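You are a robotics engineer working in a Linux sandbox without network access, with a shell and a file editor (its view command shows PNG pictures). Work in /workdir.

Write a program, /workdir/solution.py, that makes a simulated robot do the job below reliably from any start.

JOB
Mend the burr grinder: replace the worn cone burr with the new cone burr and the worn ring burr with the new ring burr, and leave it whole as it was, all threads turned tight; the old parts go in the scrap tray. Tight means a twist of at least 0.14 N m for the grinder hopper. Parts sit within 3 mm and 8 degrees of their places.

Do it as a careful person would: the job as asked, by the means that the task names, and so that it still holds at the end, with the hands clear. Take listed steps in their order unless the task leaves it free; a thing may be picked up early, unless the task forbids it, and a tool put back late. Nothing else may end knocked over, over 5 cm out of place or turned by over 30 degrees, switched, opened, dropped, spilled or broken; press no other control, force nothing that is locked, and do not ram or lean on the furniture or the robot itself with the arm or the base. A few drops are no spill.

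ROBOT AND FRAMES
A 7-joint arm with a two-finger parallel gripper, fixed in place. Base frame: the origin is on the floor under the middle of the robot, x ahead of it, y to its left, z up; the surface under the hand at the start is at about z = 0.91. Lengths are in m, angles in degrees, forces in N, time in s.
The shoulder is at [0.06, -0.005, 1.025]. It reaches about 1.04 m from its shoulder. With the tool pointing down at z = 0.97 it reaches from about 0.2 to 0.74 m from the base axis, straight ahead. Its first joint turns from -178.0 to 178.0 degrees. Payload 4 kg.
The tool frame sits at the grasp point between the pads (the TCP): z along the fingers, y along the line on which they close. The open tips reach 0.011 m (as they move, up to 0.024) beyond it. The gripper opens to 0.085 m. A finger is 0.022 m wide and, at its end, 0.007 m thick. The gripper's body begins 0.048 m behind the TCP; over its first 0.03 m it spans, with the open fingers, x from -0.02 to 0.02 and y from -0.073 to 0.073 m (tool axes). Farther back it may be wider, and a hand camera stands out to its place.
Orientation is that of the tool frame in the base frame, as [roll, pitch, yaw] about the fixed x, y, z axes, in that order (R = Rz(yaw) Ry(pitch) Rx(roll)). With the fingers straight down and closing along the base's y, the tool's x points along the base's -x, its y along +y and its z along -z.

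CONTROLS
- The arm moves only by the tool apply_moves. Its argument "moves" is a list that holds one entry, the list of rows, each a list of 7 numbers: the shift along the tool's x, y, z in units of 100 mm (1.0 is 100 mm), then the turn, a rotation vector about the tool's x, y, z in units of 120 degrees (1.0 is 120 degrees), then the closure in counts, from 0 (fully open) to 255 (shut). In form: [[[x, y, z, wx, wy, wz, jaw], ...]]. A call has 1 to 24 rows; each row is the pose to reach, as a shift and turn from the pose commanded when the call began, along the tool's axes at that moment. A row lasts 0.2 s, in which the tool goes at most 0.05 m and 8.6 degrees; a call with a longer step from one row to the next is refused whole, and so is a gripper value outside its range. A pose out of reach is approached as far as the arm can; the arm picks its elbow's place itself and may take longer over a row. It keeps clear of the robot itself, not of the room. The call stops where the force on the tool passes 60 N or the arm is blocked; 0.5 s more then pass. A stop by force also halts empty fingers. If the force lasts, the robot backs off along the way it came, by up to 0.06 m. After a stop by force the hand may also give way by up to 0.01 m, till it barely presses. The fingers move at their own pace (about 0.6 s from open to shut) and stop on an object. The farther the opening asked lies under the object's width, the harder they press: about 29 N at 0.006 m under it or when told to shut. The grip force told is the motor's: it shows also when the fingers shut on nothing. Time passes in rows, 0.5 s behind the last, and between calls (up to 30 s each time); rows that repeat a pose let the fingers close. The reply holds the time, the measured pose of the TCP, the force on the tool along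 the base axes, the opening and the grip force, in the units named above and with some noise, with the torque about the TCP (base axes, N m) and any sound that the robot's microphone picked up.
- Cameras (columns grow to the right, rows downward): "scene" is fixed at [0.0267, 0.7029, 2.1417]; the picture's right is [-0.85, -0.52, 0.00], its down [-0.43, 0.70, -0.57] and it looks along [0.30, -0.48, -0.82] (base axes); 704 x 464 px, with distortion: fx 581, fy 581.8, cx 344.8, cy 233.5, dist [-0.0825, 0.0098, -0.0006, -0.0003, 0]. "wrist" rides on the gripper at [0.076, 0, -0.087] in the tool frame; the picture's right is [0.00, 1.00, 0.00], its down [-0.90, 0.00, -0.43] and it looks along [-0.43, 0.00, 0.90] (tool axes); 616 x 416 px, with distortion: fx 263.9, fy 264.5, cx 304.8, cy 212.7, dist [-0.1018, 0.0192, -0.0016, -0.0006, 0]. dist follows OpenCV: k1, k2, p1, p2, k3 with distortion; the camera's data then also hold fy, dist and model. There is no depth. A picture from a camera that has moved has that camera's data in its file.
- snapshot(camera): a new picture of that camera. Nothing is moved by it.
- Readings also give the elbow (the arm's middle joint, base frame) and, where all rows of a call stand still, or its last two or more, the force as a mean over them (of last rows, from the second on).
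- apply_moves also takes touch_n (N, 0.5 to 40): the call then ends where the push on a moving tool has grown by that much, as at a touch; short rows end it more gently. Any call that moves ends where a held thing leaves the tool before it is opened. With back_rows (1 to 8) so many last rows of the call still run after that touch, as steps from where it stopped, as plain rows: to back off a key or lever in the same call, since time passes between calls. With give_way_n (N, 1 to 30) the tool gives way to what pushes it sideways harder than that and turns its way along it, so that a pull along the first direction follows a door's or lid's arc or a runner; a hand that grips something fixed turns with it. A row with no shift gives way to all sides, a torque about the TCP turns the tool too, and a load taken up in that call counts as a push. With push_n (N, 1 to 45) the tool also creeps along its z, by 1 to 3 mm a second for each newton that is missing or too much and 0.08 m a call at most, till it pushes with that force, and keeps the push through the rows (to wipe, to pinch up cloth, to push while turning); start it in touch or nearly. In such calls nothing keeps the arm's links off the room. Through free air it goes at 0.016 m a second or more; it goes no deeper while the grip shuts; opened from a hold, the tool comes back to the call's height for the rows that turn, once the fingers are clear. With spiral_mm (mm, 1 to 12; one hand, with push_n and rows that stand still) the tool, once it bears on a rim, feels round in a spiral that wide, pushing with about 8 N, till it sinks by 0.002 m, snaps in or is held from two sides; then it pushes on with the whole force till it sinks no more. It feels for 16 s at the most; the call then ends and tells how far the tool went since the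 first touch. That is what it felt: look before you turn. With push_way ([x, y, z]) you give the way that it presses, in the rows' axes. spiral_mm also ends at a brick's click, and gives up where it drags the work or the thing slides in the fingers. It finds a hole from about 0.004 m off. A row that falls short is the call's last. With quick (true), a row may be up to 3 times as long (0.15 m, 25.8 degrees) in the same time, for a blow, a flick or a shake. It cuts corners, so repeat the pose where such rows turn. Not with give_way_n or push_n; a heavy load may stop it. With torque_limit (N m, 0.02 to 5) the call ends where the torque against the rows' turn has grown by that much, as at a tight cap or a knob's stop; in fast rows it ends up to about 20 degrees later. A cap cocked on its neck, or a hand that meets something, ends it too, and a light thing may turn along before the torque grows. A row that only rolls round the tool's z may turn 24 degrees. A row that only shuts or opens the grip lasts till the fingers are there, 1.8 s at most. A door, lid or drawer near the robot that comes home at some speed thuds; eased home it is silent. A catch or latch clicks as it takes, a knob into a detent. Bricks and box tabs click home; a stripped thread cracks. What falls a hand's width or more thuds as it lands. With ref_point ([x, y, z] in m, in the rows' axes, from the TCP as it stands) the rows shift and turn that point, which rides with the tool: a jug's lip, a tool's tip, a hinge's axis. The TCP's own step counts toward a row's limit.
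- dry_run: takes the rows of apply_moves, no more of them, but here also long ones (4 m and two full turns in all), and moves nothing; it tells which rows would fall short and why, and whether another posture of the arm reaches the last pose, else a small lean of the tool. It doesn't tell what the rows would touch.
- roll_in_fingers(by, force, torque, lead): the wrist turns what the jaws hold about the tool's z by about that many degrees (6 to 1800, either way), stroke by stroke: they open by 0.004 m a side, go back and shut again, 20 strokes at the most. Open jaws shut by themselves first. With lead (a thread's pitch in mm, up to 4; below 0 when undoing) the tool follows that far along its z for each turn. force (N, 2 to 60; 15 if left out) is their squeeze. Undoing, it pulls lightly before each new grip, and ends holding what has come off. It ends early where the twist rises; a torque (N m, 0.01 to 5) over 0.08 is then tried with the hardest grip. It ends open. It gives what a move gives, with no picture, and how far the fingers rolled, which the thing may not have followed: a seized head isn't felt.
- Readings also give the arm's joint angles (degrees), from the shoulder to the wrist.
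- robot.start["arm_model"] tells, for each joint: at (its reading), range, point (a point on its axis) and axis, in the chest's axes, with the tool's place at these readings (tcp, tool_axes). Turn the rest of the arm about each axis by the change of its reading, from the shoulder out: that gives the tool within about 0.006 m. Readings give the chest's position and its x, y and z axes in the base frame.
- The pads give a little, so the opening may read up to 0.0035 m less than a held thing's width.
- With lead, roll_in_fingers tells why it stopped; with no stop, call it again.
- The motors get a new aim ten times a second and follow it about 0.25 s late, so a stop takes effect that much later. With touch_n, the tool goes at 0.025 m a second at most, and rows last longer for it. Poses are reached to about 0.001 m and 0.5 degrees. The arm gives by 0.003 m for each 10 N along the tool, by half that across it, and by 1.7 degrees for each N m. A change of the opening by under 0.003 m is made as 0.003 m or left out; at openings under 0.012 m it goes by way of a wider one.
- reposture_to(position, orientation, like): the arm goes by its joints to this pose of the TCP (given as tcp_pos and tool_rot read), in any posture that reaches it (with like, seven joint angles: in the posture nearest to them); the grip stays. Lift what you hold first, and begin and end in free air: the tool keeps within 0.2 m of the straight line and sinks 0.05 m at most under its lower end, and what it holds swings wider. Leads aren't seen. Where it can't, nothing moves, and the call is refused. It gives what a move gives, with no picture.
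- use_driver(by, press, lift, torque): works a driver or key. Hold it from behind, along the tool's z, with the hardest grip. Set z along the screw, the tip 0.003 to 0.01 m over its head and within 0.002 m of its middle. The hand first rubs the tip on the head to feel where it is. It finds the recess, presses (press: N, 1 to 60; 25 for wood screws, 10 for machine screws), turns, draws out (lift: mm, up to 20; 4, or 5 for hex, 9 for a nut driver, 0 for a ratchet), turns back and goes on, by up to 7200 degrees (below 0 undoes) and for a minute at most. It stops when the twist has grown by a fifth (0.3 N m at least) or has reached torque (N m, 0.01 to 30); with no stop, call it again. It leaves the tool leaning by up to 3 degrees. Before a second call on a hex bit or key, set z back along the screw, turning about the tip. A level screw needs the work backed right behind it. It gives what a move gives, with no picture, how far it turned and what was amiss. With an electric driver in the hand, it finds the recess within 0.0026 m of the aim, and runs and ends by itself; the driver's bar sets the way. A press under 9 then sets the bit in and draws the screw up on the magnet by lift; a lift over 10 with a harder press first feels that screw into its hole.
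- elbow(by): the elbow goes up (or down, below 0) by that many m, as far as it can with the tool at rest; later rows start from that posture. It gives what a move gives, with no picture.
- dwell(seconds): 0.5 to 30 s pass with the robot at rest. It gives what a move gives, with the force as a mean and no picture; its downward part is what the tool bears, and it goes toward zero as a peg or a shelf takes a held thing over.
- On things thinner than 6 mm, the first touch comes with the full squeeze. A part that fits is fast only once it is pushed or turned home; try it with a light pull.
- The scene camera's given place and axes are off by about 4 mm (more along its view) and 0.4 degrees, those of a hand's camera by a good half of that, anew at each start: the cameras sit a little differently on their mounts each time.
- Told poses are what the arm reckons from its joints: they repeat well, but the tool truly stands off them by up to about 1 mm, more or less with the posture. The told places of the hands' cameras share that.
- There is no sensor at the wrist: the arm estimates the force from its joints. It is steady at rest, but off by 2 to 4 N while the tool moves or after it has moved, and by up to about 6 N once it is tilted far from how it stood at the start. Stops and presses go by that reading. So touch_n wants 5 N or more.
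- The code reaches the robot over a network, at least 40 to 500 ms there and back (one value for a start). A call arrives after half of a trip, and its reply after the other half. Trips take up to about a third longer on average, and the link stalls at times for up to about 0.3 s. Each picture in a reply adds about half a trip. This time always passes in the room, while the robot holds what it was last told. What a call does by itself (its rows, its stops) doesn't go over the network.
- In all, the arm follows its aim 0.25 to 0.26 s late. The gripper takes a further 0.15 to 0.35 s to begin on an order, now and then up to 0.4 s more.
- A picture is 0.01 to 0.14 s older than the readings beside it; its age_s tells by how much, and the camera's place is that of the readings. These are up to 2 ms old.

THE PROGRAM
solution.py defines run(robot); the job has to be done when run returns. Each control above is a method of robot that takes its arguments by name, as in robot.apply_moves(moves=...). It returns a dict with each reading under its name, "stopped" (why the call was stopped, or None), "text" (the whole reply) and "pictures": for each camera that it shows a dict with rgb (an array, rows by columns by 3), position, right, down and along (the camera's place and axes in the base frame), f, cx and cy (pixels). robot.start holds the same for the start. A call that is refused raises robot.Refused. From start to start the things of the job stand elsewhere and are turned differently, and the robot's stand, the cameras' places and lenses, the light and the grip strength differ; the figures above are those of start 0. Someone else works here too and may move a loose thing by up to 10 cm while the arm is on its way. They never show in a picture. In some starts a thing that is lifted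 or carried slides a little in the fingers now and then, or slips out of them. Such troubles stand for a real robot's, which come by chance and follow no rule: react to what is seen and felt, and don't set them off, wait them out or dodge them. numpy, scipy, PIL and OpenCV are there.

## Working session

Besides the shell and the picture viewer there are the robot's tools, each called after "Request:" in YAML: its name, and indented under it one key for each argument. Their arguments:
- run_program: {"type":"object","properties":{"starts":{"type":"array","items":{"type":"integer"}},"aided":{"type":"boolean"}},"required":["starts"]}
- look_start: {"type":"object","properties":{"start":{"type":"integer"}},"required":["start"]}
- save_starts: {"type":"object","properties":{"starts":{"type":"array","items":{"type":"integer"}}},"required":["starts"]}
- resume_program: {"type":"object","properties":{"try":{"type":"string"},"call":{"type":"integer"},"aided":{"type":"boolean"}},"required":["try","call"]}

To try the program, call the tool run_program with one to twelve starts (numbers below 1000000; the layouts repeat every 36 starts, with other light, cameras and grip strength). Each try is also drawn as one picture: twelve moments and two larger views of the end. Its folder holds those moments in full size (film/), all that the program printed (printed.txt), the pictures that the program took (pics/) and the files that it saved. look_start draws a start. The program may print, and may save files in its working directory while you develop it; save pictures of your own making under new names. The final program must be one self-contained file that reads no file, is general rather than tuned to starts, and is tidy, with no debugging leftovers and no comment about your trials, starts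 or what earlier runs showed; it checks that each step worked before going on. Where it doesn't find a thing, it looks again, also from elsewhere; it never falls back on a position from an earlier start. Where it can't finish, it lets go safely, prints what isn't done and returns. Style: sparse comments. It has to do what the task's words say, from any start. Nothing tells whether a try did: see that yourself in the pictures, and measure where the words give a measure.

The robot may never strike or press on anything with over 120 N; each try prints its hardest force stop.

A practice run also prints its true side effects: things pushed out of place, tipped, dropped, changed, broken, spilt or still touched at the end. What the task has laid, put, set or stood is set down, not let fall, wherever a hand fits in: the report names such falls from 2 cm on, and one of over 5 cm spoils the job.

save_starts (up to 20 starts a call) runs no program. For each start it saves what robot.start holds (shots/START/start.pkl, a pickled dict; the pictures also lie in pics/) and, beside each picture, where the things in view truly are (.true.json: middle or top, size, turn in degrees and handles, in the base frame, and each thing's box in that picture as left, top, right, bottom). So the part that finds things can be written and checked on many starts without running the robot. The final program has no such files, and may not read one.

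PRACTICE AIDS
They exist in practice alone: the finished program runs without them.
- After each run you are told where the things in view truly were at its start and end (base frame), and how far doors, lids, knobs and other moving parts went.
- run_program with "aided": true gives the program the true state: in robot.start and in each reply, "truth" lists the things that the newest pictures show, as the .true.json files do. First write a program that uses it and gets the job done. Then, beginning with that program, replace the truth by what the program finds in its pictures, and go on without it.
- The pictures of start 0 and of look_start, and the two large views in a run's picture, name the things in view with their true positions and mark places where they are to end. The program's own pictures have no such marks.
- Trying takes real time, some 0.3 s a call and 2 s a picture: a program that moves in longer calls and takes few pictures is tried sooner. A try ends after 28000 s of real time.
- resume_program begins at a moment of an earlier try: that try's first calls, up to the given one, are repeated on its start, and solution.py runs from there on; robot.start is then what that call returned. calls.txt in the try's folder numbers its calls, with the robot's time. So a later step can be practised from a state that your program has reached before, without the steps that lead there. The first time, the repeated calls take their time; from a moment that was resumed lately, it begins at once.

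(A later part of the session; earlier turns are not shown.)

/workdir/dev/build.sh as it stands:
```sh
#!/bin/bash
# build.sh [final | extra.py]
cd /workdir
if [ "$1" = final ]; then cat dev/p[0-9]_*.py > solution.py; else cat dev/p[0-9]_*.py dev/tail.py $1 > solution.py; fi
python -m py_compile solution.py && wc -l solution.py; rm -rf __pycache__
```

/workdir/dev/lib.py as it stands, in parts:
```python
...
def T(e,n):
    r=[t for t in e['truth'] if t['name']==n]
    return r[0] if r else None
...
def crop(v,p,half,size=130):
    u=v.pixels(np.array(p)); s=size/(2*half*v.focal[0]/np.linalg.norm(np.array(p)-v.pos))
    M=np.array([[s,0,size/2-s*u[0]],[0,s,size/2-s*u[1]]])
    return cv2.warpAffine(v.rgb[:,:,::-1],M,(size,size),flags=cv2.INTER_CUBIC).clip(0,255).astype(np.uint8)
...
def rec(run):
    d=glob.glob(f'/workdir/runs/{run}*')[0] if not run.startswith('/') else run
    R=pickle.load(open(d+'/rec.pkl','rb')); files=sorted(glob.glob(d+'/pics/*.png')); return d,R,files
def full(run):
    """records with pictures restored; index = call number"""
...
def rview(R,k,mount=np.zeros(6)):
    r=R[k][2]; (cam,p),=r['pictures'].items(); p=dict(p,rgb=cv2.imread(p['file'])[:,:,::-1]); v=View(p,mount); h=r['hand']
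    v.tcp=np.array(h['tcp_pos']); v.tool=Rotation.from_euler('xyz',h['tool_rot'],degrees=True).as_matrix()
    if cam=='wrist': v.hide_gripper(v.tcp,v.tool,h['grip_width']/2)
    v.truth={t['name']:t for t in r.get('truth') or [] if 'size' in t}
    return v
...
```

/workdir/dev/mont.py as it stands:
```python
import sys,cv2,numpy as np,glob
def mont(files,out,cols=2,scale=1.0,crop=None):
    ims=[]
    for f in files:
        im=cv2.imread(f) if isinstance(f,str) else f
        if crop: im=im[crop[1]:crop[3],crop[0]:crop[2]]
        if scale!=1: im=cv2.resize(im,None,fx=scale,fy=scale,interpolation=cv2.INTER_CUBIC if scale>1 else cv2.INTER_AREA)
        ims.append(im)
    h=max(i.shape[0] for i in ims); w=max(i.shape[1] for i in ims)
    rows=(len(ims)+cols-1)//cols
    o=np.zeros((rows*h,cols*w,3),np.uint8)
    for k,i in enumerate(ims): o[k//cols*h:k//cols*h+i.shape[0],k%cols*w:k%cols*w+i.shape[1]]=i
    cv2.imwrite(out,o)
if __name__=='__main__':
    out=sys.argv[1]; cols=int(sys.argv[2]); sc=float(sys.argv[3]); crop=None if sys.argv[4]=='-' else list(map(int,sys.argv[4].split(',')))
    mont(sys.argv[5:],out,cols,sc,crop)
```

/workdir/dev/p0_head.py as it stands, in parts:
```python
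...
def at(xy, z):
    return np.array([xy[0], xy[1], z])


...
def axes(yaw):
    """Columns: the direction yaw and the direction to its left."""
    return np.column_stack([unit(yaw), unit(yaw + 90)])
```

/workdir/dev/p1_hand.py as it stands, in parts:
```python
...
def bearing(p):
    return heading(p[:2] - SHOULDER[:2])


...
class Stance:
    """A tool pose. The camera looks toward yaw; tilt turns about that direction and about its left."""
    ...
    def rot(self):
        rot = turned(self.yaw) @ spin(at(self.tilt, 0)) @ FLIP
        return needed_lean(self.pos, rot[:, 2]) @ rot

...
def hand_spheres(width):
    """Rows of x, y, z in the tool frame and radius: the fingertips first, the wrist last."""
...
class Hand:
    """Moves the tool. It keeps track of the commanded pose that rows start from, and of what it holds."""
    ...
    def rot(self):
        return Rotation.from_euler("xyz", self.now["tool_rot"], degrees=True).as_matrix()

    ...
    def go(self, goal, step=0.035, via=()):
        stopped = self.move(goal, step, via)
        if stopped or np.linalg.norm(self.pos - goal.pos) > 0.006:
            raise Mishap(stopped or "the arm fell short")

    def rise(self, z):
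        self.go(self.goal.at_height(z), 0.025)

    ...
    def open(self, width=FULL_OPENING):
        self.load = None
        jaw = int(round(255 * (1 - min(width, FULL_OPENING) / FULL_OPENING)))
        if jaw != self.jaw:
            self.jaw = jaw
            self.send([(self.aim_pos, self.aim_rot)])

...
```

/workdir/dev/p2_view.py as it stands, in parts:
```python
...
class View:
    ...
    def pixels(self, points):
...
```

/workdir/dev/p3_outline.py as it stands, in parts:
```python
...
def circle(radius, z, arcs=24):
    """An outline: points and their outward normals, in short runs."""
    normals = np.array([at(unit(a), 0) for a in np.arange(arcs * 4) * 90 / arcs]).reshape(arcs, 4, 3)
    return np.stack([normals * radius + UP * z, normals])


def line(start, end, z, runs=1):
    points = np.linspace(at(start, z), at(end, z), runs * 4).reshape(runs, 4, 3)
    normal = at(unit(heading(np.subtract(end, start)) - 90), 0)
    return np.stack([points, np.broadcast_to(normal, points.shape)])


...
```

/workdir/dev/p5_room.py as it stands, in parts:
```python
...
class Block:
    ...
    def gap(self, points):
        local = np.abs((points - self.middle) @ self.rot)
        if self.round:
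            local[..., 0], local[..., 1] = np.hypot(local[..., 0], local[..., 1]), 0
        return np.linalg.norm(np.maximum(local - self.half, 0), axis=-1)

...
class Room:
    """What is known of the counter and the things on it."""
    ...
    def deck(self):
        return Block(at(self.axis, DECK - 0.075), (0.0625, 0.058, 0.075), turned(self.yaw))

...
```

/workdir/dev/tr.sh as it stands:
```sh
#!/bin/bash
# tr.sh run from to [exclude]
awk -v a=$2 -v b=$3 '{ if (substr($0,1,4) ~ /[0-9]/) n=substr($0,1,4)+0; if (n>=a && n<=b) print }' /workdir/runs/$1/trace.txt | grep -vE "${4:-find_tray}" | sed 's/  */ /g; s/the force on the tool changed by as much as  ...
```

View /workdir/v/a.png

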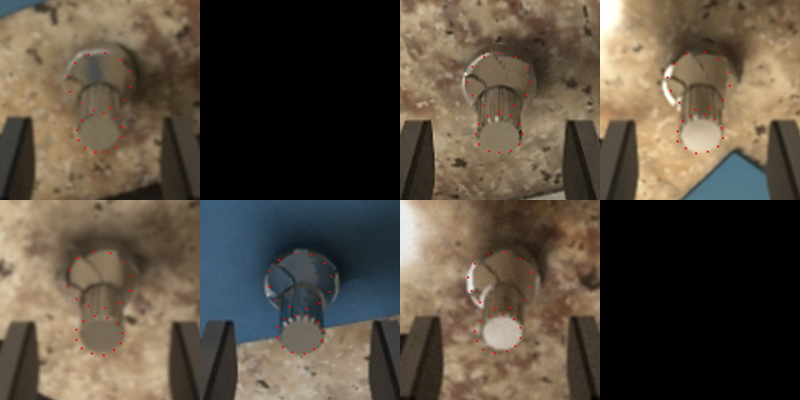

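```bash
cd /workdir && cat > /tmp/a.py <<'E'
exec(open('dev/lib.py').read())
R=full('019_start15')
v=rview(R,104)
for n,t in v.truth.items(): print(n,{a:b for a,b in t.items() if a in('centre','size','yaw','foot_top_z')})
im=cv2.resize(v.rgb[:,:,::-1],None,fx=1.3,fy=1.3)
f=cv2.imread('runs/019_start15/film/07_281s.png'); print(f.shape)
cv2.imwrite('v/a.png',im)
r=R[105][2]
pos=np.array(r['tcp_pos']); rot=Rotation.from_euler('xyz',r['tool_rot'],degrees=True).as_matrix()
axis=np.array([.4238,.3537]); yaw=45
print('TCP G',(pos[:2]-axis)@axes(yaw)); print('tool x in G',rot[:2,0]@axes(yaw),'tool y',rot[:2,1]@axes(yaw))
room=Room([]); room.axis,room.yaw=axis,yaw
S=hand_spheres(0.0374); P=pos+S[:,:3]@rot.T
for s,p in zip(S,P): print(s*1000,(p[:2]-axis)@axes(yaw)*1000,round(p[2]*1000), round((room.deck.gap(p)-s[3])*1000,1))
E
python /tmp/a.py
```

```text
new cone burr {'centre': [0.297, 0.366, 0.932], 'size': [0.024, 0.028, 0.044], 'yaw': -167.0, 'foot_top_z': [0.91, 0.954]}
new ring burr {'centre': [0.222, 0.275, 0.923], 'size': [0.051, 0.044, 0.026], 'yaw': 50.0, 'foot_top_z': [0.91, 0.936]}
grinder hopper {'centre': [0.547, 0.27, 0.949], 'size': [0.059, 0.059, 0.078], 'yaw': 40.0, 'foot_top_z': [0.91, 0.988]}
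scrap tray {'centre': [0.455, 0.151, 0.924], 'size': [0.14, 0.12, 0.028], 'yaw': -36.0, 'foot_top_z': [0.91, 0.938]}
spares pad {'centre': [0.233, 0.445, 0.912], 'size': [0.09, 0.15, 0.004], 'yaw': -45.0, 'foot_top_z': [0.91, 0.914]}
burr grinder {'centre': [0.415, 0.345, 0.994], 'size': [0.124, 0.155, 0.168], 'yaw': -45.0, 'foot_top_z': [0.91, 1.078]}
grinder leaflet {'centre': [0.552, 0.504, 1.043], 'size': [0.42, 0.193, 0.265], 'yaw': -42.0, 'foot_top_z': [0.91, 1.175]}
(400, 640, 3)
TCP G [-0.08  0.1 ]
tool x in G [-0.09  1.  ] tool y [1.   0.09]
[ -7.   -22.7   18.33   4.5 ] [-103.6    90.44] 958 47.9
[ -7.   -22.7    6.83   4.5 ] [-103.6    90.46] 969 47.9
[-7.   22.7  18.33  4.5 ] [-58.37  94.39] 958 31.9
[-7.   22.7   6.83  4.5 ] [-58.38  94.41] 969 31.9
[  0.   -22.7   18.33   4.5 ] [-104.21   97.41] 958 52.9
[  0.   -22.7    6.83   4.5 ] [-104.21   97.43] 969 52.9
[ 0.   22.7  18.33  4.5 ] [-58.98 101.37] 958 38.9
[ 0.   22.7   6.83  4.5 ] [-58.99 101.39] 969 38.9
[  7.   -22.7   18.33   4.5 ] [-104.82  104.38] 958 58.3
[  7.   -22.7    6.83   4.5 ] [-104.82  104.4 ] 969 58.3
[ 7.   22.7  18.33  4.5 ] [-59.59 108.34] 958 45.8
[ 7.   22.7   6.83  4.5 ] [-59.6  108.36] 969 45.9
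[  0.   -24.7   -9.17  12.  ] [-106.21   97.28] 985 46.8
[  0.   -36.35 -29.17  17.  ] [-117.82   96.3 ] 1005 50.3
[  0. -53. -64.  20.] [-134.41   94.91] 1040 60.8
[  0. -18. -68.  20.] [-99.54  97.97] 1044 34.5
[  0. -48. -92.  22.] [-129.43   95.4 ] 1068 55.1
[ 0.   24.7  -9.17 12.  ] [-57.   101.59] 985 31.6
[  0.    36.35 -29.17  17.  ] [-45.39 102.64] 1005 27.6
[  0.  53. -64.  20.] [-28.81 104.15] 1040 26.1
[  0.  18. -68.  20.] [-63.68 101.11] 1044 23.1
[  0.  48. -92.  22.] [-33.8  103.76] 1068 24.5
[ 76. -26. -90.  23.] [-114.14  173.02] 1066 103.2
[ 76.   0. -90.  23.] [-88.24 175.29] 1066 97.2
[ 76.  26. -90.  23.] [-62.34 177.55] 1066 96.7
[  50.    0. -125.   25.] [-85.98 149.45] 1101 78.0
[   0.    0. -105.   40.] [-81.62  99.6 ] 1081 10.5
[   0.    0. -145.   42.] [-81.62  99.67] 1121 34.5
[   0.    0. -190.   50.] [-81.63  99.75] 1166 65.7
[   0.    0. -250.   50.] [-81.64  99.85] 1226 122.5
[   0.     0.  -309.5   50. ] [-81.65  99.96] 1286 180.4[ WARN:0@0.356] global loadsave.cpp:1063 imwrite_ Unsupported depth image for selected encoder is fallbacked to CV_8U.
```

View /workdir/v/a.png

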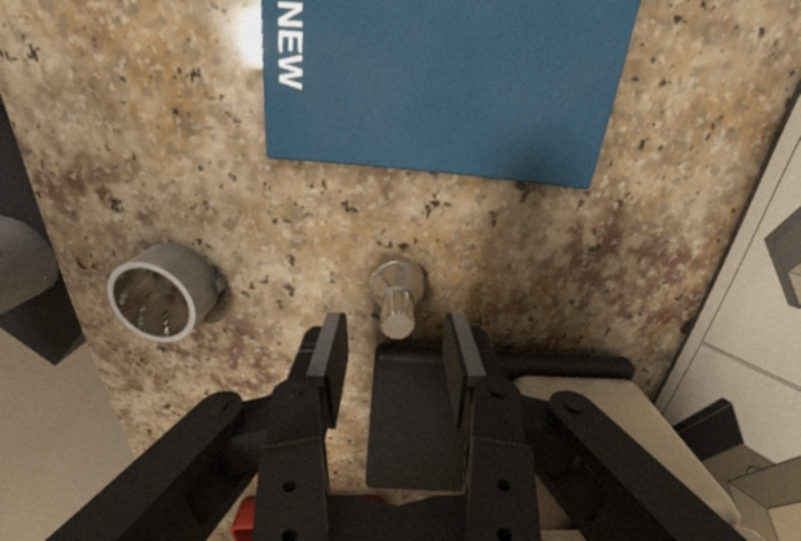

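```bash
cd /workdir && grep -A0 "touch_n': 7" runs/019_start15/trace.txt | cut -c1-20,95-200; cat > /tmp/a.py <<'E'
import cv2,glob,numpy as np
fs=sorted(glob.glob('runs/019_start15/film/*.png'))
ims=[cv2.imread(f) for f in fs[6:12]]
cv2.imwrite('v/a.png',np.vstack([np.hstack(ims[i:i+2]) for i in (0,2,4)]))
E
python /tmp/a.py
```

```text
 105  257.1     . aps was asked; th [295.8, 366.3, 976.2] 
--
 130  307.6     . aps was asked; th [295.4, 366.9, 976.1] 
--
 155  358.1     . aps was asked; th [297.5, 366.2, 976.0] 
--
 180  408.9     . aps was asked; th [295.0, 366.5, 976.0] 
--
 205  459.6     . aps was asked; th [295.7, 366.1, 976.1] 
--
 230  509.8     . aps was asked; th [296.9, 366.2, 976.1] 
--
 255  560.8     . aps was asked; th [297.0, 366.7, 976.0] 
--
 280  612.9     . aps was asked; th [295.9, 366.4, 976.0] 
```

View /workdir/v/a.png

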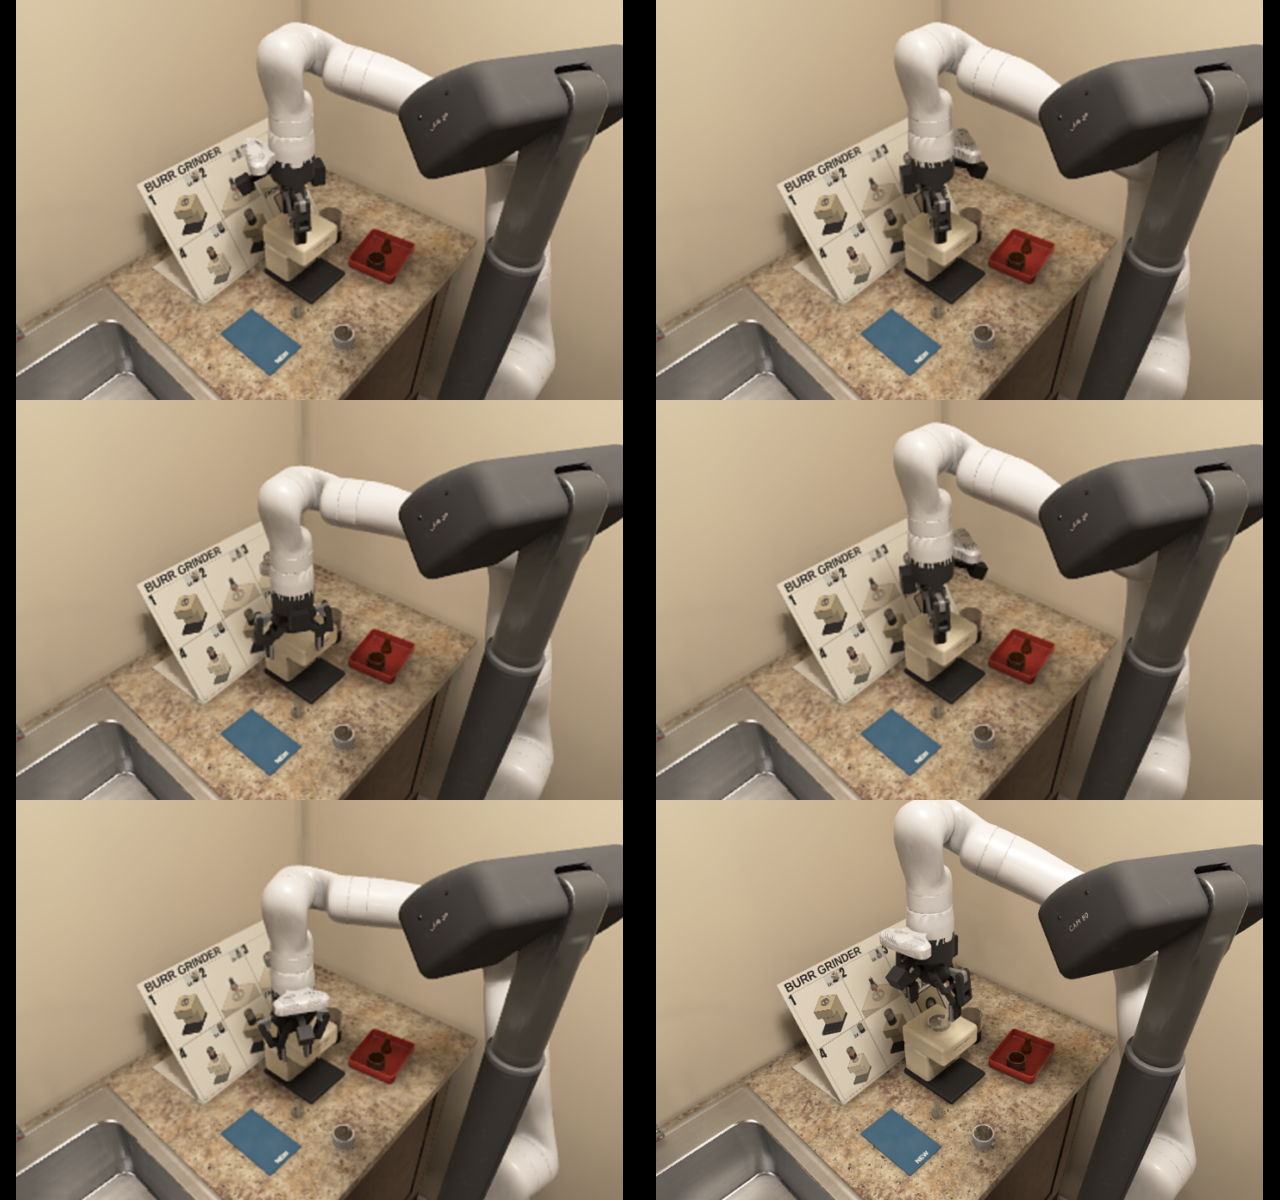

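```bash
cd /workdir && cat > dev/x_hand.py <<'E'
def experiment(robot):
    hand = Hand(robot)
    hand.rise(1.25)
    p = np.array([0.25, 0.30, 1.30])
    hand.go(Stance(at(hand.pos, 1.30), hand.goal.yaw))
    for tw in range(20, 341, 40):
        hand.go(Stance(p, bearing(p) + tw))
        robot.snapshot(camera="scene")
    b = bearing(p)
    p = np.array([0.33, 0.25, 1.33])
    for tw in (90, 180, 270):
      for tilt in ((0, 40), (40, 0), (-40, 0), (0, -30)):
        try:
            hand.go(Stance(p, bearing(p) + tw, tilt))
            robot.snapshot(camera="scene")
        except Mishap as e: print(tw, tilt, e)
E
dev/build.sh dev/x_hand.py
```

```text
1641 solution.py
```

Request:
run_program:
  starts: [0]
  aided: true

```text
start 0: the program ran to its end; ended at 65 s after 44 calls; force stops 0; side effects: none; picture: runs/020_start0/film.png
truly, at the start (base frame, m): new cone burr middle [0.613, 0.224, 0.932], turned 148.0 degrees; new ring burr middle [0.346, 0.291, 0.925], turned -118.0 degrees; grinder hopper middle [0.5, 0.05, 1.099], turned -90.0 degrees; scrap tray top [0.463, -0.139, 0.914], turned -113.0 degrees; scrap tray middle [0.463, -0.139, 0.924], turned -113.0 degrees; burr grinder middle [0.488, 0.05, 0.994], turned -90.0 degrees; grinder leaflet middle [0.71, -0.055, 1.043], turned -96.0 degrees
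truly, at the end (base frame, m): new cone burr middle [0.613, 0.224, 0.932], turned 148.0 degrees; new ring burr middle [0.346, 0.291, 0.925], turned -118.0 degrees; grinder hopper middle [0.5, 0.05, 1.099], turned -90.0 degrees; scrap tray top [0.463, -0.139, 0.914], turned -113.0 degrees; spares pad middle [0.43, 0.25, 0.912], turned -90.0 degrees; burr grinder middle [0.488, 0.05, 0.994], turned -90.0 degrees
90 (0, 40) the arm fell short
90 (40, 0) the arm fell short
44 calls
```

```bash
cd /workdir && cat > /tmp/a.py <<'E'
exec(open('dev/lib.py').read())
R=full('020_start0')
ims=[]
for k,(n,kw,r) in enumerate(R):
    if n!='snapshot': continue
    v=rview(R,k); c=v.tcp+v.tool@[0,0,-0.09]; S=330; half=0.13
    im=crop(v,c,half,S); u=v.pixels(c); s=S/(2*half*v.focal[0]/np.linalg.norm(c-v.pos))
    for sp in hand_spheres(0.085):
        if sp[3]<0.015: continue
        p=v.tcp+v.tool@sp[:3]; q=(v.pixels(p)-u)*s+S/2
        cv2.circle(im,tuple(np.int32(q)),int(sp[3]*v.focal[0]/np.linalg.norm(p-v.pos)*s),(0,255,0),1)
    d=v.tool.T@(v.pos-c); d/=np.linalg.norm(d)
    cv2.putText(im,f'{k} {d}',(2,12),0,0.4,(0,0,255))
    ims.append(im)
mont(ims[:20],'v/a.png',5,1)
E
python /tmp/a.py
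```

```text
(no output)
```

View /workdir/v/a.png

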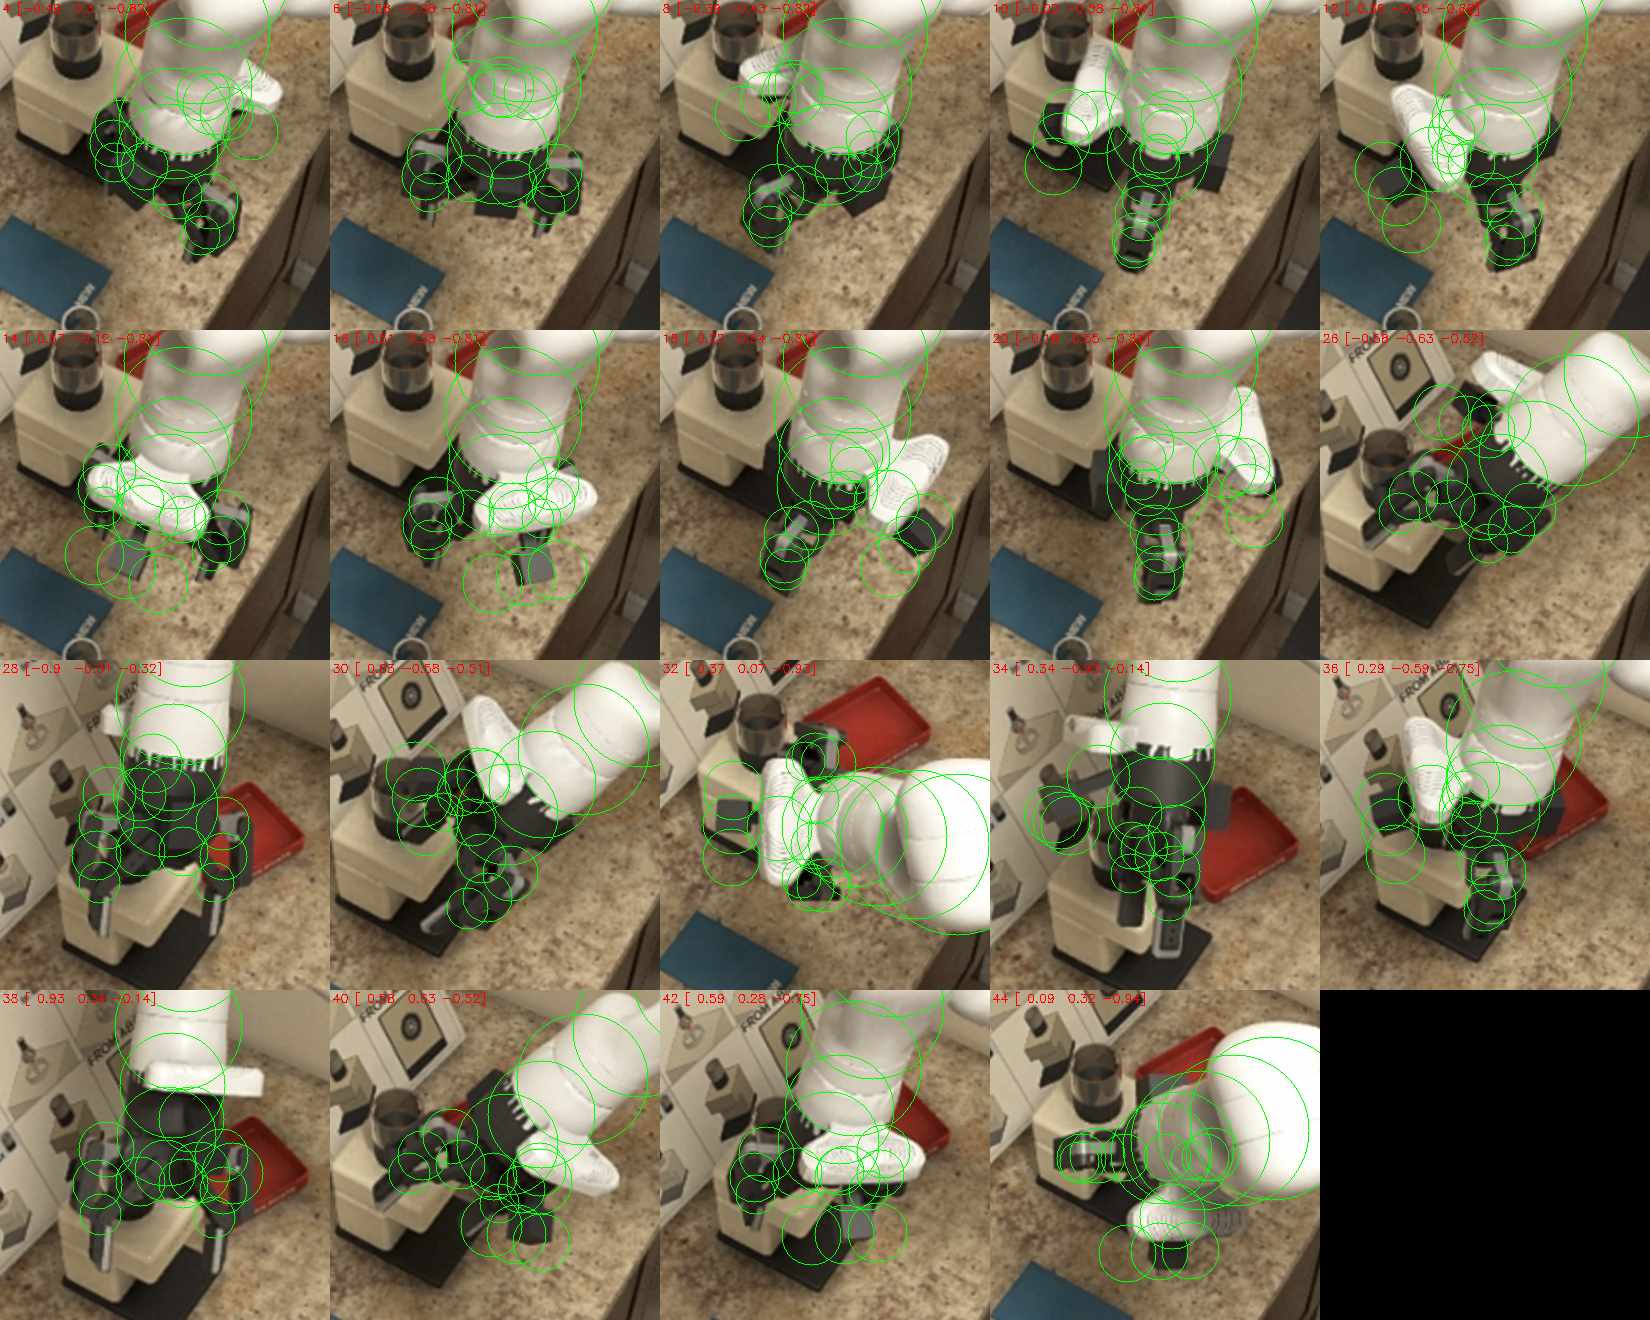

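```bash
cd /workdir && cat > /tmp/a.py <<'E'
exec(open('dev/lib.py').read())
R=full('020_start0')
def boxe(lo,hi):
    c=np.array(list(product(*zip(lo,hi))))
    return [(a,b) for a,b in combinations(c,2) if (a!=b).sum()==1]
B=[boxe((-.060,-.016,-.118),(-.036,.016,-.084)),boxe((.042,-.046,-.166),(.070,.046,-.143)),boxe((.062,-.013,-.112),(.096,.013,-.078))]
ims=[]
for k in (34,38,32,10,20,6):
    v=rview(R,k); c=v.tcp+v.tool@[0,0,-0.09]; S=520; half=0.125
    im=crop(v,c,half,S); u=v.pixels(c); s=S/(2*half*v.focal[0]/np.linalg.norm(c-v.pos))
    im=np.uint8(255*(im/255.)**0.6)
    P=lambda p: tuple(np.int32((v.pixels(v.tcp+v.tool@p)-u)*s+S/2))
    for b in B:
        for a,e in b: cv2.line(im,P(a),P(e),(0,255,0),1)
    for y in (-1,1):
        for x in (-.011,.011): cv2.circle(im,P(np.array([x,y*.0425,.011])),2,(0,0,255),-1)
    ims.append(im)
mont(ims,'v/a.png',3,1)
E
python /tmp/a.py
```

```text
(no output)
```

View /workdir/v/a.png

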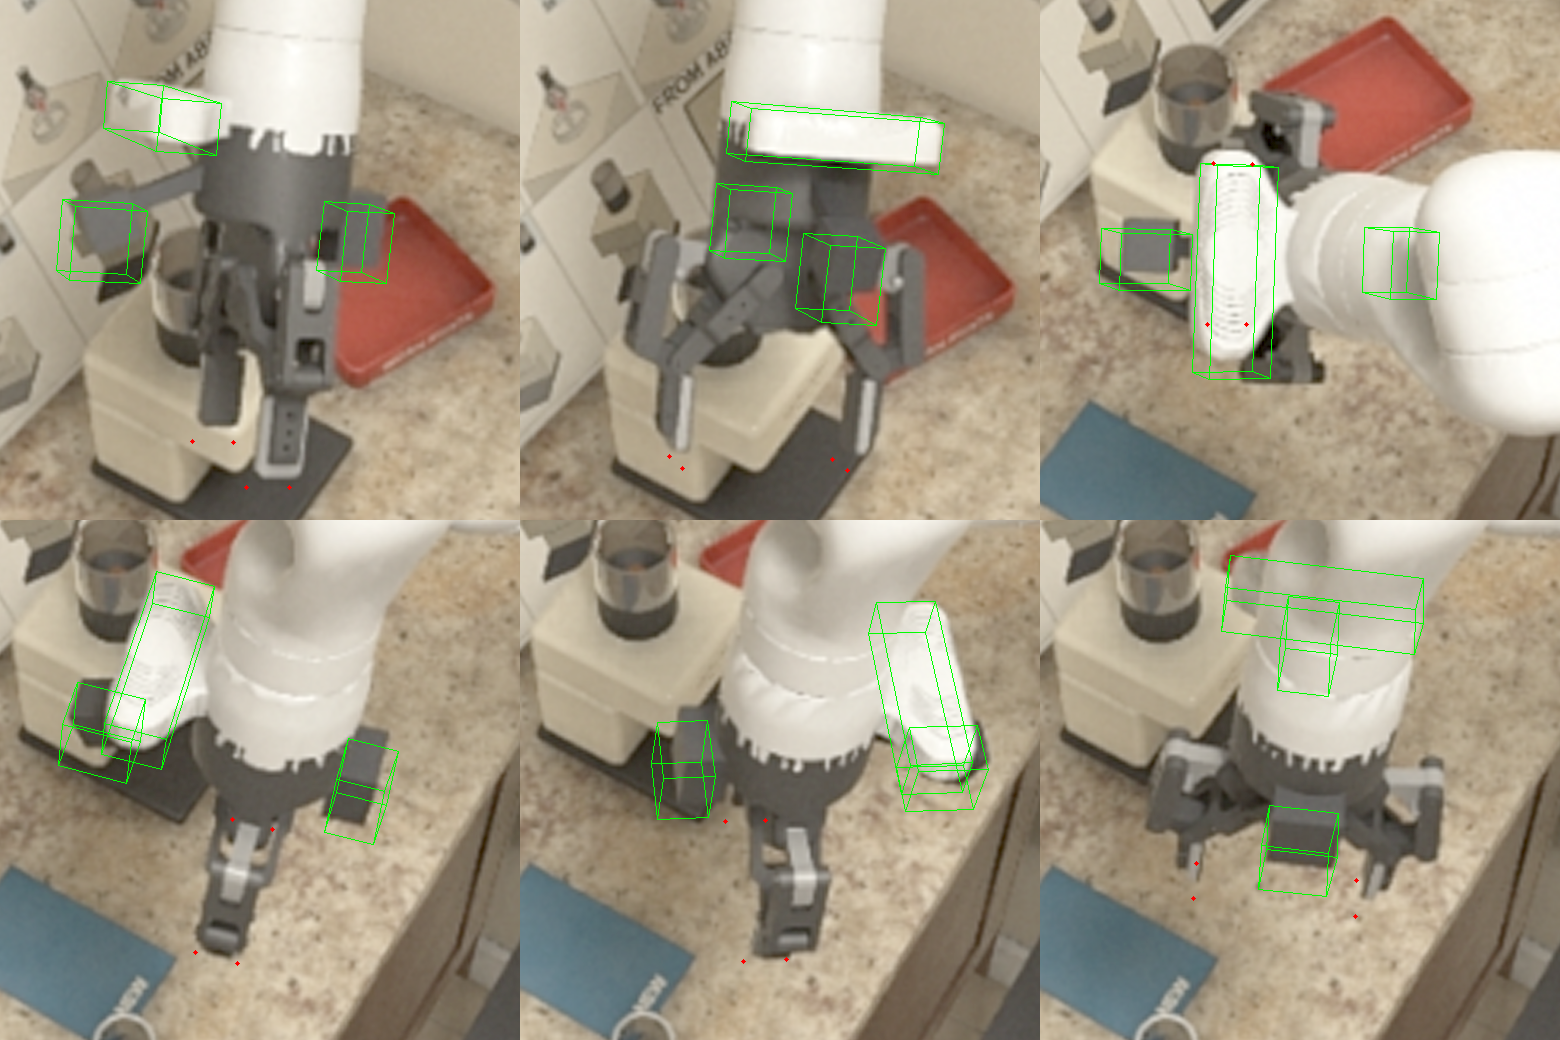

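```bash
cd /workdir && dev/tr.sh 019_start16 55 2000 'find_tray' 170 | grep -v "^ new\|^ hopper" | head -90; grep -n "dry_run" -r runs/*/calls.txt | head -3
```

```text
 55 166.3 cross: G[-0.2, -0.0] z1128.1 twist 45  w85.3 wall 173 j1 14 j3 0
 62 177.0 look_at_seat: G[0.1, -0.2] dz -0.7 sharp 0.82; grinder [450.2, 100.0] yaw -0.7 err [-0.3, 0.0] -0.7
 62 177.0 take worn ring burr
 64 184.0 cross: G[0.1, 0.6] z1127.9 twist 176  w67.9 wall 139 j1 0 j3 -18
 67 188.7 take: G[0.2, 0.4] z1093.8 twist 176 tilt [0, 0] w43.1 load [-0.2, 0.0, 33.8]
 69 194.1 cross: G[-51.6, -177.5] z997.4 twist 100  w43.1 wall 129 j1 -10 j3 4
 70 194.1 tray_under: True
 71 197.3 . {'touch_n': 6} row 10: the force on the tool changed by as much as was asked; t [397.2, -76.4, 958.0] 
 71 197.3 lower: False G[-51.0, -176.9] z958.0 twist 100  w43.1 miss 10.2
 72 198.5 set_aside
 74 201.8 cross: G[-201.0, -288.0] z1003.7 twist 180  w43.1 wall 23 j1 -27 j3 17
 76 205.8 . {'touch_n': 6} row 6:  [245.9, -185.5, 953.9] 
 76 205.8 lower: False G[-200.9, -287.8] z953.9 twist 180  w43.1 miss 10.1
 79 213.0 cross: G[-217.6, 155.6] z1003.3 twist 180  w43.1 wall 173 j1 25 j3 -33
 81 217.0 . {'touch_n': 6} row 6:  [235.2, 258.4, 953.4] 
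 81 217.0 lower: True G[-217.1, 155.9] z953.4 twist 180  w43.1 miss 9.6
 83 219.8 set_aside: G[-216.8, 156.2] z1008.8 twist 180  w58.9
 83 219.8 !! Mishap in scrap: the tray is no longer where it was seen
 83 219.8 recover
 84 221.9 scrap worn ring burr 
 84 221.9 find worn ring burr
 86 227.9 cross: G[-216.9, 155.2] z1170.0 twist 315  w85.3 wall 154 j1 23 j3 -33
 94 240.1 survey: at G[-216.6, 155.4] z1105 
 worn ring burr [235.0, 258.1, 923.0] tilt 0>0 sc 1.77 steady err [0.0, 0.1, 0.0] true tilt 0 yaw -45.0
 94 240.1 seek_tray
 96 252.4 cross: G[-89.9, -190.0] z1169.8 twist 45  w85.3 wall 134 j1 -10 j3 8
 103 263.4 take worn ring burr
 105 269.7 cross: G[-217.9, 155.8] z1169.9 twist 184  w68.5 wall 173 j1 29 j3 -28
 110 279.9 take: G[-217.3, 155.5] z943.8 twist 184 tilt [0, 0] w43.7 load [0.2, -0.0, 33.8]
 113 288.0 cross: G[-51.1, -177.4] z998.4 twist 100  w43.7 wall 130 j1 -4 j3 10
 115 289.0 tray_under: True
 116 292.7 . {'touch_n': 6} row 12: the force on the tool changed by as much as was asked; t [397.6, -76.7, 947.9] 
 116 292.7 lower: True G[-50.6, -177.2] z947.9 twist 100  w43.7 miss 0.1
 118 295.4 scrap worn cone burr 
 118 295.4 take worn cone burr
 121 302.5 cross: G[-0.0, 0.2] z1141.4 twist 176  w38.1 wall 139 j1 8 j3 -8
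 124 306.8 take: G[-0.1, -0.1] z1110.3 twist 176 tilt [0, 0] w13.6 load [0.2, -0.1, 50.3]
 126 312.2 cross: G[-57.4, -238.7] z1014.1 twist 100  w13.6 wall 65 j1 -8 j3 18
 127 312.2 tray_under: True
 128 315.9 . {'touch_n': 6} row 12: the force on the tool changed by as much as was asked; t [390.6, -137.4, 964.4] 
 128 315.9 lower: True G[-56.8, -238.0] z964.4 twist 100  w13.6 miss 0.1
 130 318.6 fit_cone
 130 318.6 find new cone burr
 133 325.6 cross: G[-134.6, 119.2] z1105.6 twist 45  w85.3 wall 234 j1 31 j3 -10
 140 336.6 survey: at G[-133.2, 118.7] z1106 
 140 336.6 take new cone burr
 142 345.3 cross: G[-132.1, 118.4] z1105.0 twist 290  w37.5 wall 212 j1 19 j3 -23
 147 353.4 take: G[-132.1, 119.0] z962.3 twist 290 tilt [0, 0] w13.6 load [-6.8, 0.0, 50.3]
 147 353.4 set_aside
 149 358.6 cross: G[-206.3, 118.5] z1016.0 twist 180 tilt [-0.0, 10.0] w13.6 wall 219 j1 20 j3 -25
 151 363.1 . {'touch_n': 6} row 9:  [245.0, 221.1, 959.2] 
 151 363.1 lower: True G[-206.8, 118.7] z959.2 twist 180 tilt [-0.0, 10.0] w13.6 miss -1.5
 153 365.9 set_aside: G[-212.8, 111.2] z1014.0 twist 180 tilt [-0.0, 10.0] w30.1
 153 365.9 find new cone burr
 156 373.9 cross: G[-206.1, 120.0] z1104.8 twist 315  w85.3 wall 192 j1 33 j3 -16
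 163 384.7 survey: at G[-205.8, 120.2] z1104 
 163 384.7 take new cone burr
 165 396.1 cross: G[-206.2, 119.6] z1105.0 twist 180  w37.5 wall 203 j1 27 j3 -21
 170 404.6 take: G[-205.7, 119.4] z960.1 twist 180 tilt [0, 0] w13.6 load [-0.3, -0.1, 50.1]
 171 406.2 . {} row 3: the held thing left the tool; the commanded pose is now t [245.3, 221.2, 1015.4] 
 171 406.2 !! Mishap in cross: a part slipped out of the fingers
 171 406.2 recover
 173 409.8 fit_cone
 173 409.8 find new cone burr
 175 416.1 cross: G[-205.8, 118.9] z1169.7 twist 45  w85.3 wall 228 j1 21 j3 -26
 183 428.2 survey: at G[-206.2, 119.6] z1105 
 184 436.5 cross: G[-197.5, 84.9] z1105.1 twist 315  w85.3 wall 213 j1 28 j3 -14
 191 447.3 survey: at G[-197.1, 85.4] z1105 
 191 447.3 take new cone burr
 193 456.2 cross: G[-207.6, 55.1] z1105.9 twist 46 tilt [0.0, -32.0] w37.5 wall 247 j1 2 j3 3
 197 464.7 take: G[-207.7, 55.0] z938.0 twist 46 tilt [0, -32] w17.7 load [-26.9, -0.0, 31.7]
 197 464.7 set_aside
 198 466.1 . {} row 3: the held thing left the tool; the commanded pose is now t [243.6, 157.0, 992.7] 
 198 466.1 !! Mishap in cross: a part slipped out of the fingers
 198 466.1 recover
 200 469.9 fit_cone
 200 469.9 find new cone burr
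 202 473.3 cross: G[-195.7, 83.8] z1170.1 twist 45  w85.3 wall 249 j1 6 j3 -32
 210 485.6 survey: at G[-195.9, 83.7] z1105 
 210 485.6 take new cone burr
 213 501.9 cross: G[-203.1, 48.8] z1105.0 twist 57 tilt [0.0, -32.0] w38.4 wall 242 j1 -1 j3 2
 217 510.6 take: G[-203.5, 48.7] z938.8 twist 57 tilt [0, -32] w13.6 load [-27.5, 0.0, 31.0]
 217 510.6 set_aside
 220 519.7 !! Mishap in cross: the arm fell short
 220 519.7 recover
 220 519.7 set_aside
 221 520.7 !! Mishap in cross: the arm fell short
 221 520.7 recover
 221 520.7 set_aside
 222 521.8 !! Mishap in cross: the arm fell short
runs/014_start0/calls.txt:1:1 0.1 s dry_run
runs/014_start0/calls.txt:2:2 0.1 s dry_run
```

```bash
cd /workdir && dev/tr.sh 019_start9 0 45 'find_tray' 170 | head -40; python - <<'E'
exec(open('dev/lib.py').read())
d,R,f=rec('019_start9')
for k,(n,kw,r) in enumerate(R[:26]):
    if 'tcp_pos' in r and n!='snapshot': print(k,n,r['tcp_pos'],r['tool_rot'],r['joint angles'],r['elbow'],(r.get('stopped') or '')[:80], kw.get('like',''))
E
```

```text
 0 0.0 find_grinder
 6 6.6 untwist: [-97.4, -16.2, -73.9, 72.5, -16.7, 111.2, -162.1]
 9 10.7 !! Mishap in find_grinder: the arm fell short
 9 10.7 recover
 10 11.5 find_grinder
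 11 12.3 !! Mishap in untwist: the arm fell short
 11 12.3 recover
 12 13.2 find_grinder
 13 13.9 !! Mishap in untwist: the arm fell short
 13 13.9 recover
 14 14.7 find_grinder
 15 15.5 !! Mishap in untwist: the arm fell short
 15 15.5 recover
 16 16.4 find_grinder
 17 17.2 !! Mishap in untwist: the arm fell short
 17 17.2 recover
 18 18.0 find_grinder
 24 31.7 untwist: [-85.2, 0.8, -46.7, 71.7, 0.3, 108.4, -150.6]
 36 48.7 find_grinder: [283.2, -353.6] yaw 316.2 err [0.4, 0.2] 1.2
 36 48.7 look_around
 37 53.0 cross: G[-90.9, -190.6] z1210.1 twist 315  w85.3 wall 111 j1 -119 j3 -73
 45 63.4 survey: at G[-90.2, -190.3] z1170 
 new ring burr [269.6, -169.8, 923.0] tilt 0>0 sc 1.81 steady err [-3.4, -5.8, 0.0] true tilt 0 yaw 165.0
0 start [0.3698, 0.0429, 1.1292] [180.0, 0.0, -180.0] [-110.6, -37.0, -63.3, 90.1, -33.9, 105.6, -137.4] [0.1421, 0.2439, 1.3582]  
1 apply_moves [0.3699, 0.0428, 1.2303] [-179.9, 0.0, -180.0] [-113.0, -27.0, -69.5, 69.3, -28.7, 117.6, -148.4] [0.1281, 0.185, 1.397]  
2 apply_moves [0.3477, 0.0391, 1.2301] [-180.0, 0.2, -180.0] [-106.8, -26.4, -63.7, 72.7, -26.8, 116.9, -147.1] [0.1072, 0.1868, 1.399]  
3 elbow [0.3477, 0.0394, 1.2299] [-180.0, 0.0, -180.0] [-93.8, -12.0, -77.9, 72.5, -12.5, 109.6, -168.1] [0.056, 0.094, 1.435]  
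4 reposture_to [0.3475, 0.0396, 1.2298] [-179.9, 0.0, -180.0] [-95.0, -13.5, -76.5, 72.5, -14.0, 110.1, -166.0] [0.0592, 0.105, 1.432]  [-18.799999999999997, 0, -2.9000000000000057, 72.5, -12.5, 109.6, -168.1]
5 reposture_to [0.3476, 0.0391, 1.2298] [-180.0, 0.0, -180.0] [-96.1, -14.6, -75.5, 72.5, -15.1, 110.6, -164.3] [0.0621, 0.113, 1.43]  [-20.0, 0, -1.5, 72.5, -14.0, 110.1, -166.0]
6 reposture_to [0.3477, 0.0392, 1.2298] [-180.0, 0.0, -180.0] [-97.4, -16.2, -73.9, 72.5, -16.7, 111.2, -162.1] [0.0659, 0.1229, 1.427]  [-21.099999999999994, 0, -0.5, 72.5, -15.1, 110.6, -164.3]
7 apply_moves [0.3472, 0.0392, 1.2099] [-180.0, 0.0, -180.0] [-94.8, -17.0, -71.6, 77.0, -17.0, 107.7, -161.3] [0.0611, 0.1287, 1.4249]  
9 apply_moves [0.363, -0.2427, 1.2108] [180.0, 0.1, 171.1] [-175.7, -28.7, -89.5, 61.6, -32.0, 114.9, -117.4] [0.2663, 0.0271, 1.3911]  
10 apply_moves [0.3627, -0.2426, 1.211] [-179.9, 0.1, 171.2] [-175.5, -29.2, -88.1, 61.7, -32.8, 115.2, -116.6] [0.2698, 0.028, 1.389]  
11 apply_moves [0.3625, -0.2413, 1.2137] [-179.6, 0.4, 171.2] [-175.1, -31.7, -82.3, 61.5, -36.3, 117.3, -113.6] [0.285, 0.0298, 1.38]  
12 apply_moves [0.3621, -0.2409, 1.2136] [-179.7, -0.4, 171.1] [-175.6, -32.0, -82.7, 61.0, -36.0, 118.0, -113.6] [0.287, 0.0279, 1.3781]  
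13 apply_moves [0.3621, -0.2408, 1.2136] [-179.8, -0.4, 171.1] [-175.6, -32.0, -82.7, 61.0, -36.0, 118.0, -113.6] [0.287, 0.0279, 1.3781]  
14 apply_moves [0.3621, -0.2409, 1.2137] [180.0, 0.1, 171.2] [-175.4, -30.4, -85.4, 61.2, -34.5, 116.8, -115.2] [0.277, 0.029, 1.3852]  
15 apply_moves [0.3612, -0.2386, 1.2208] [-179.6, 0.4, 171.1] [-175.0, -29.9, -84.8, 60.3, -34.4, 117.3, -115.7] [0.274, 0.03, 1.3858]  
16 apply_moves [0.361, -0.238, 1.2205] [180.0, 0.1, 171.2] [-175.5, -30.0, -85.2, 60.0, -34.5, 117.9, -115.6] [0.2749, 0.028, 1.3861]  
17 apply_moves [0.3609, -0.2379, 1.2205] [180.0, 0.1, 171.1] [-175.5, -30.0, -85.2, 60.0, -34.5, 117.9, -115.6] [0.2749, 0.028, 1.3861]  
18 apply_moves [0.3609, -0.2379, 1.2205] [180.0, 0.1, 171.1] [-175.5, -30.0, -85.2, 60.0, -34.5, 117.9, -115.6] [0.2749, 0.028, 1.3861]  
19 apply_moves [0.3602, -0.236, 1.2283] [-179.6, 0.3, 171.2] [-175.3, -27.9, -88.5, 58.8, -32.1, 117.4, -118.1] [0.2609, 0.0281, 1.394]  
20 apply_moves [0.289, -0.1818, 1.2323] [179.7, -0.2, 170.8] [-146.6, -16.8, -75.4, 71.4, -17.5, 112.4, -124.2] [0.1612, 0.079, 1.4259]  
21 elbow [0.2885, -0.1807, 1.232] [179.6, -0.5, 170.8] [-142.0, -6.7, -89.0, 71.4, -7.1, 109.2, -138.5] [0.097, 0.0429, 1.442]  
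22 reposture_to [0.2887, -0.1802, 1.2319] [179.4, -0.4, 170.8] [-85.4, 0.8, -46.8, 71.7, 0.3, 108.4, -150.6] [0.0529, -0.0021, 1.4461]  [-67.0, 0, -14.0, 71.4, -7.1, 109.2, -138.5]
23 reposture_to [0.2887, -0.1803, 1.2319] [179.4, -0.4, 170.8] [-85.3, 0.8, -46.7, 71.7, 0.3, 108.4, -150.6] [0.0529, -0.0021, 1.4461]  [-38.60000000000001, 0, 0.0, 71.7, 0.3, 108.4, -150.6]
24 reposture_to [0.2887, -0.1803, 1.232] [179.4, -0.4, 170.8] [-85.2, 0.8, -46.7, 71.7, 0.3, 108.4, -150.6] [0.0529, -0.0021, 1.4461]  [-38.599999999999994, 0, 0.0, 71.7, 0.3, 108.4, -150.6]
25 apply_moves [0.2878, -0.1796, 1.21] [-180.0, 0.0, 171.3] [-86.1, -1.4, -45.2, 77.3, -1.0, 103.7, -148.0] [0.0519, 0.014, 1.445]  
```

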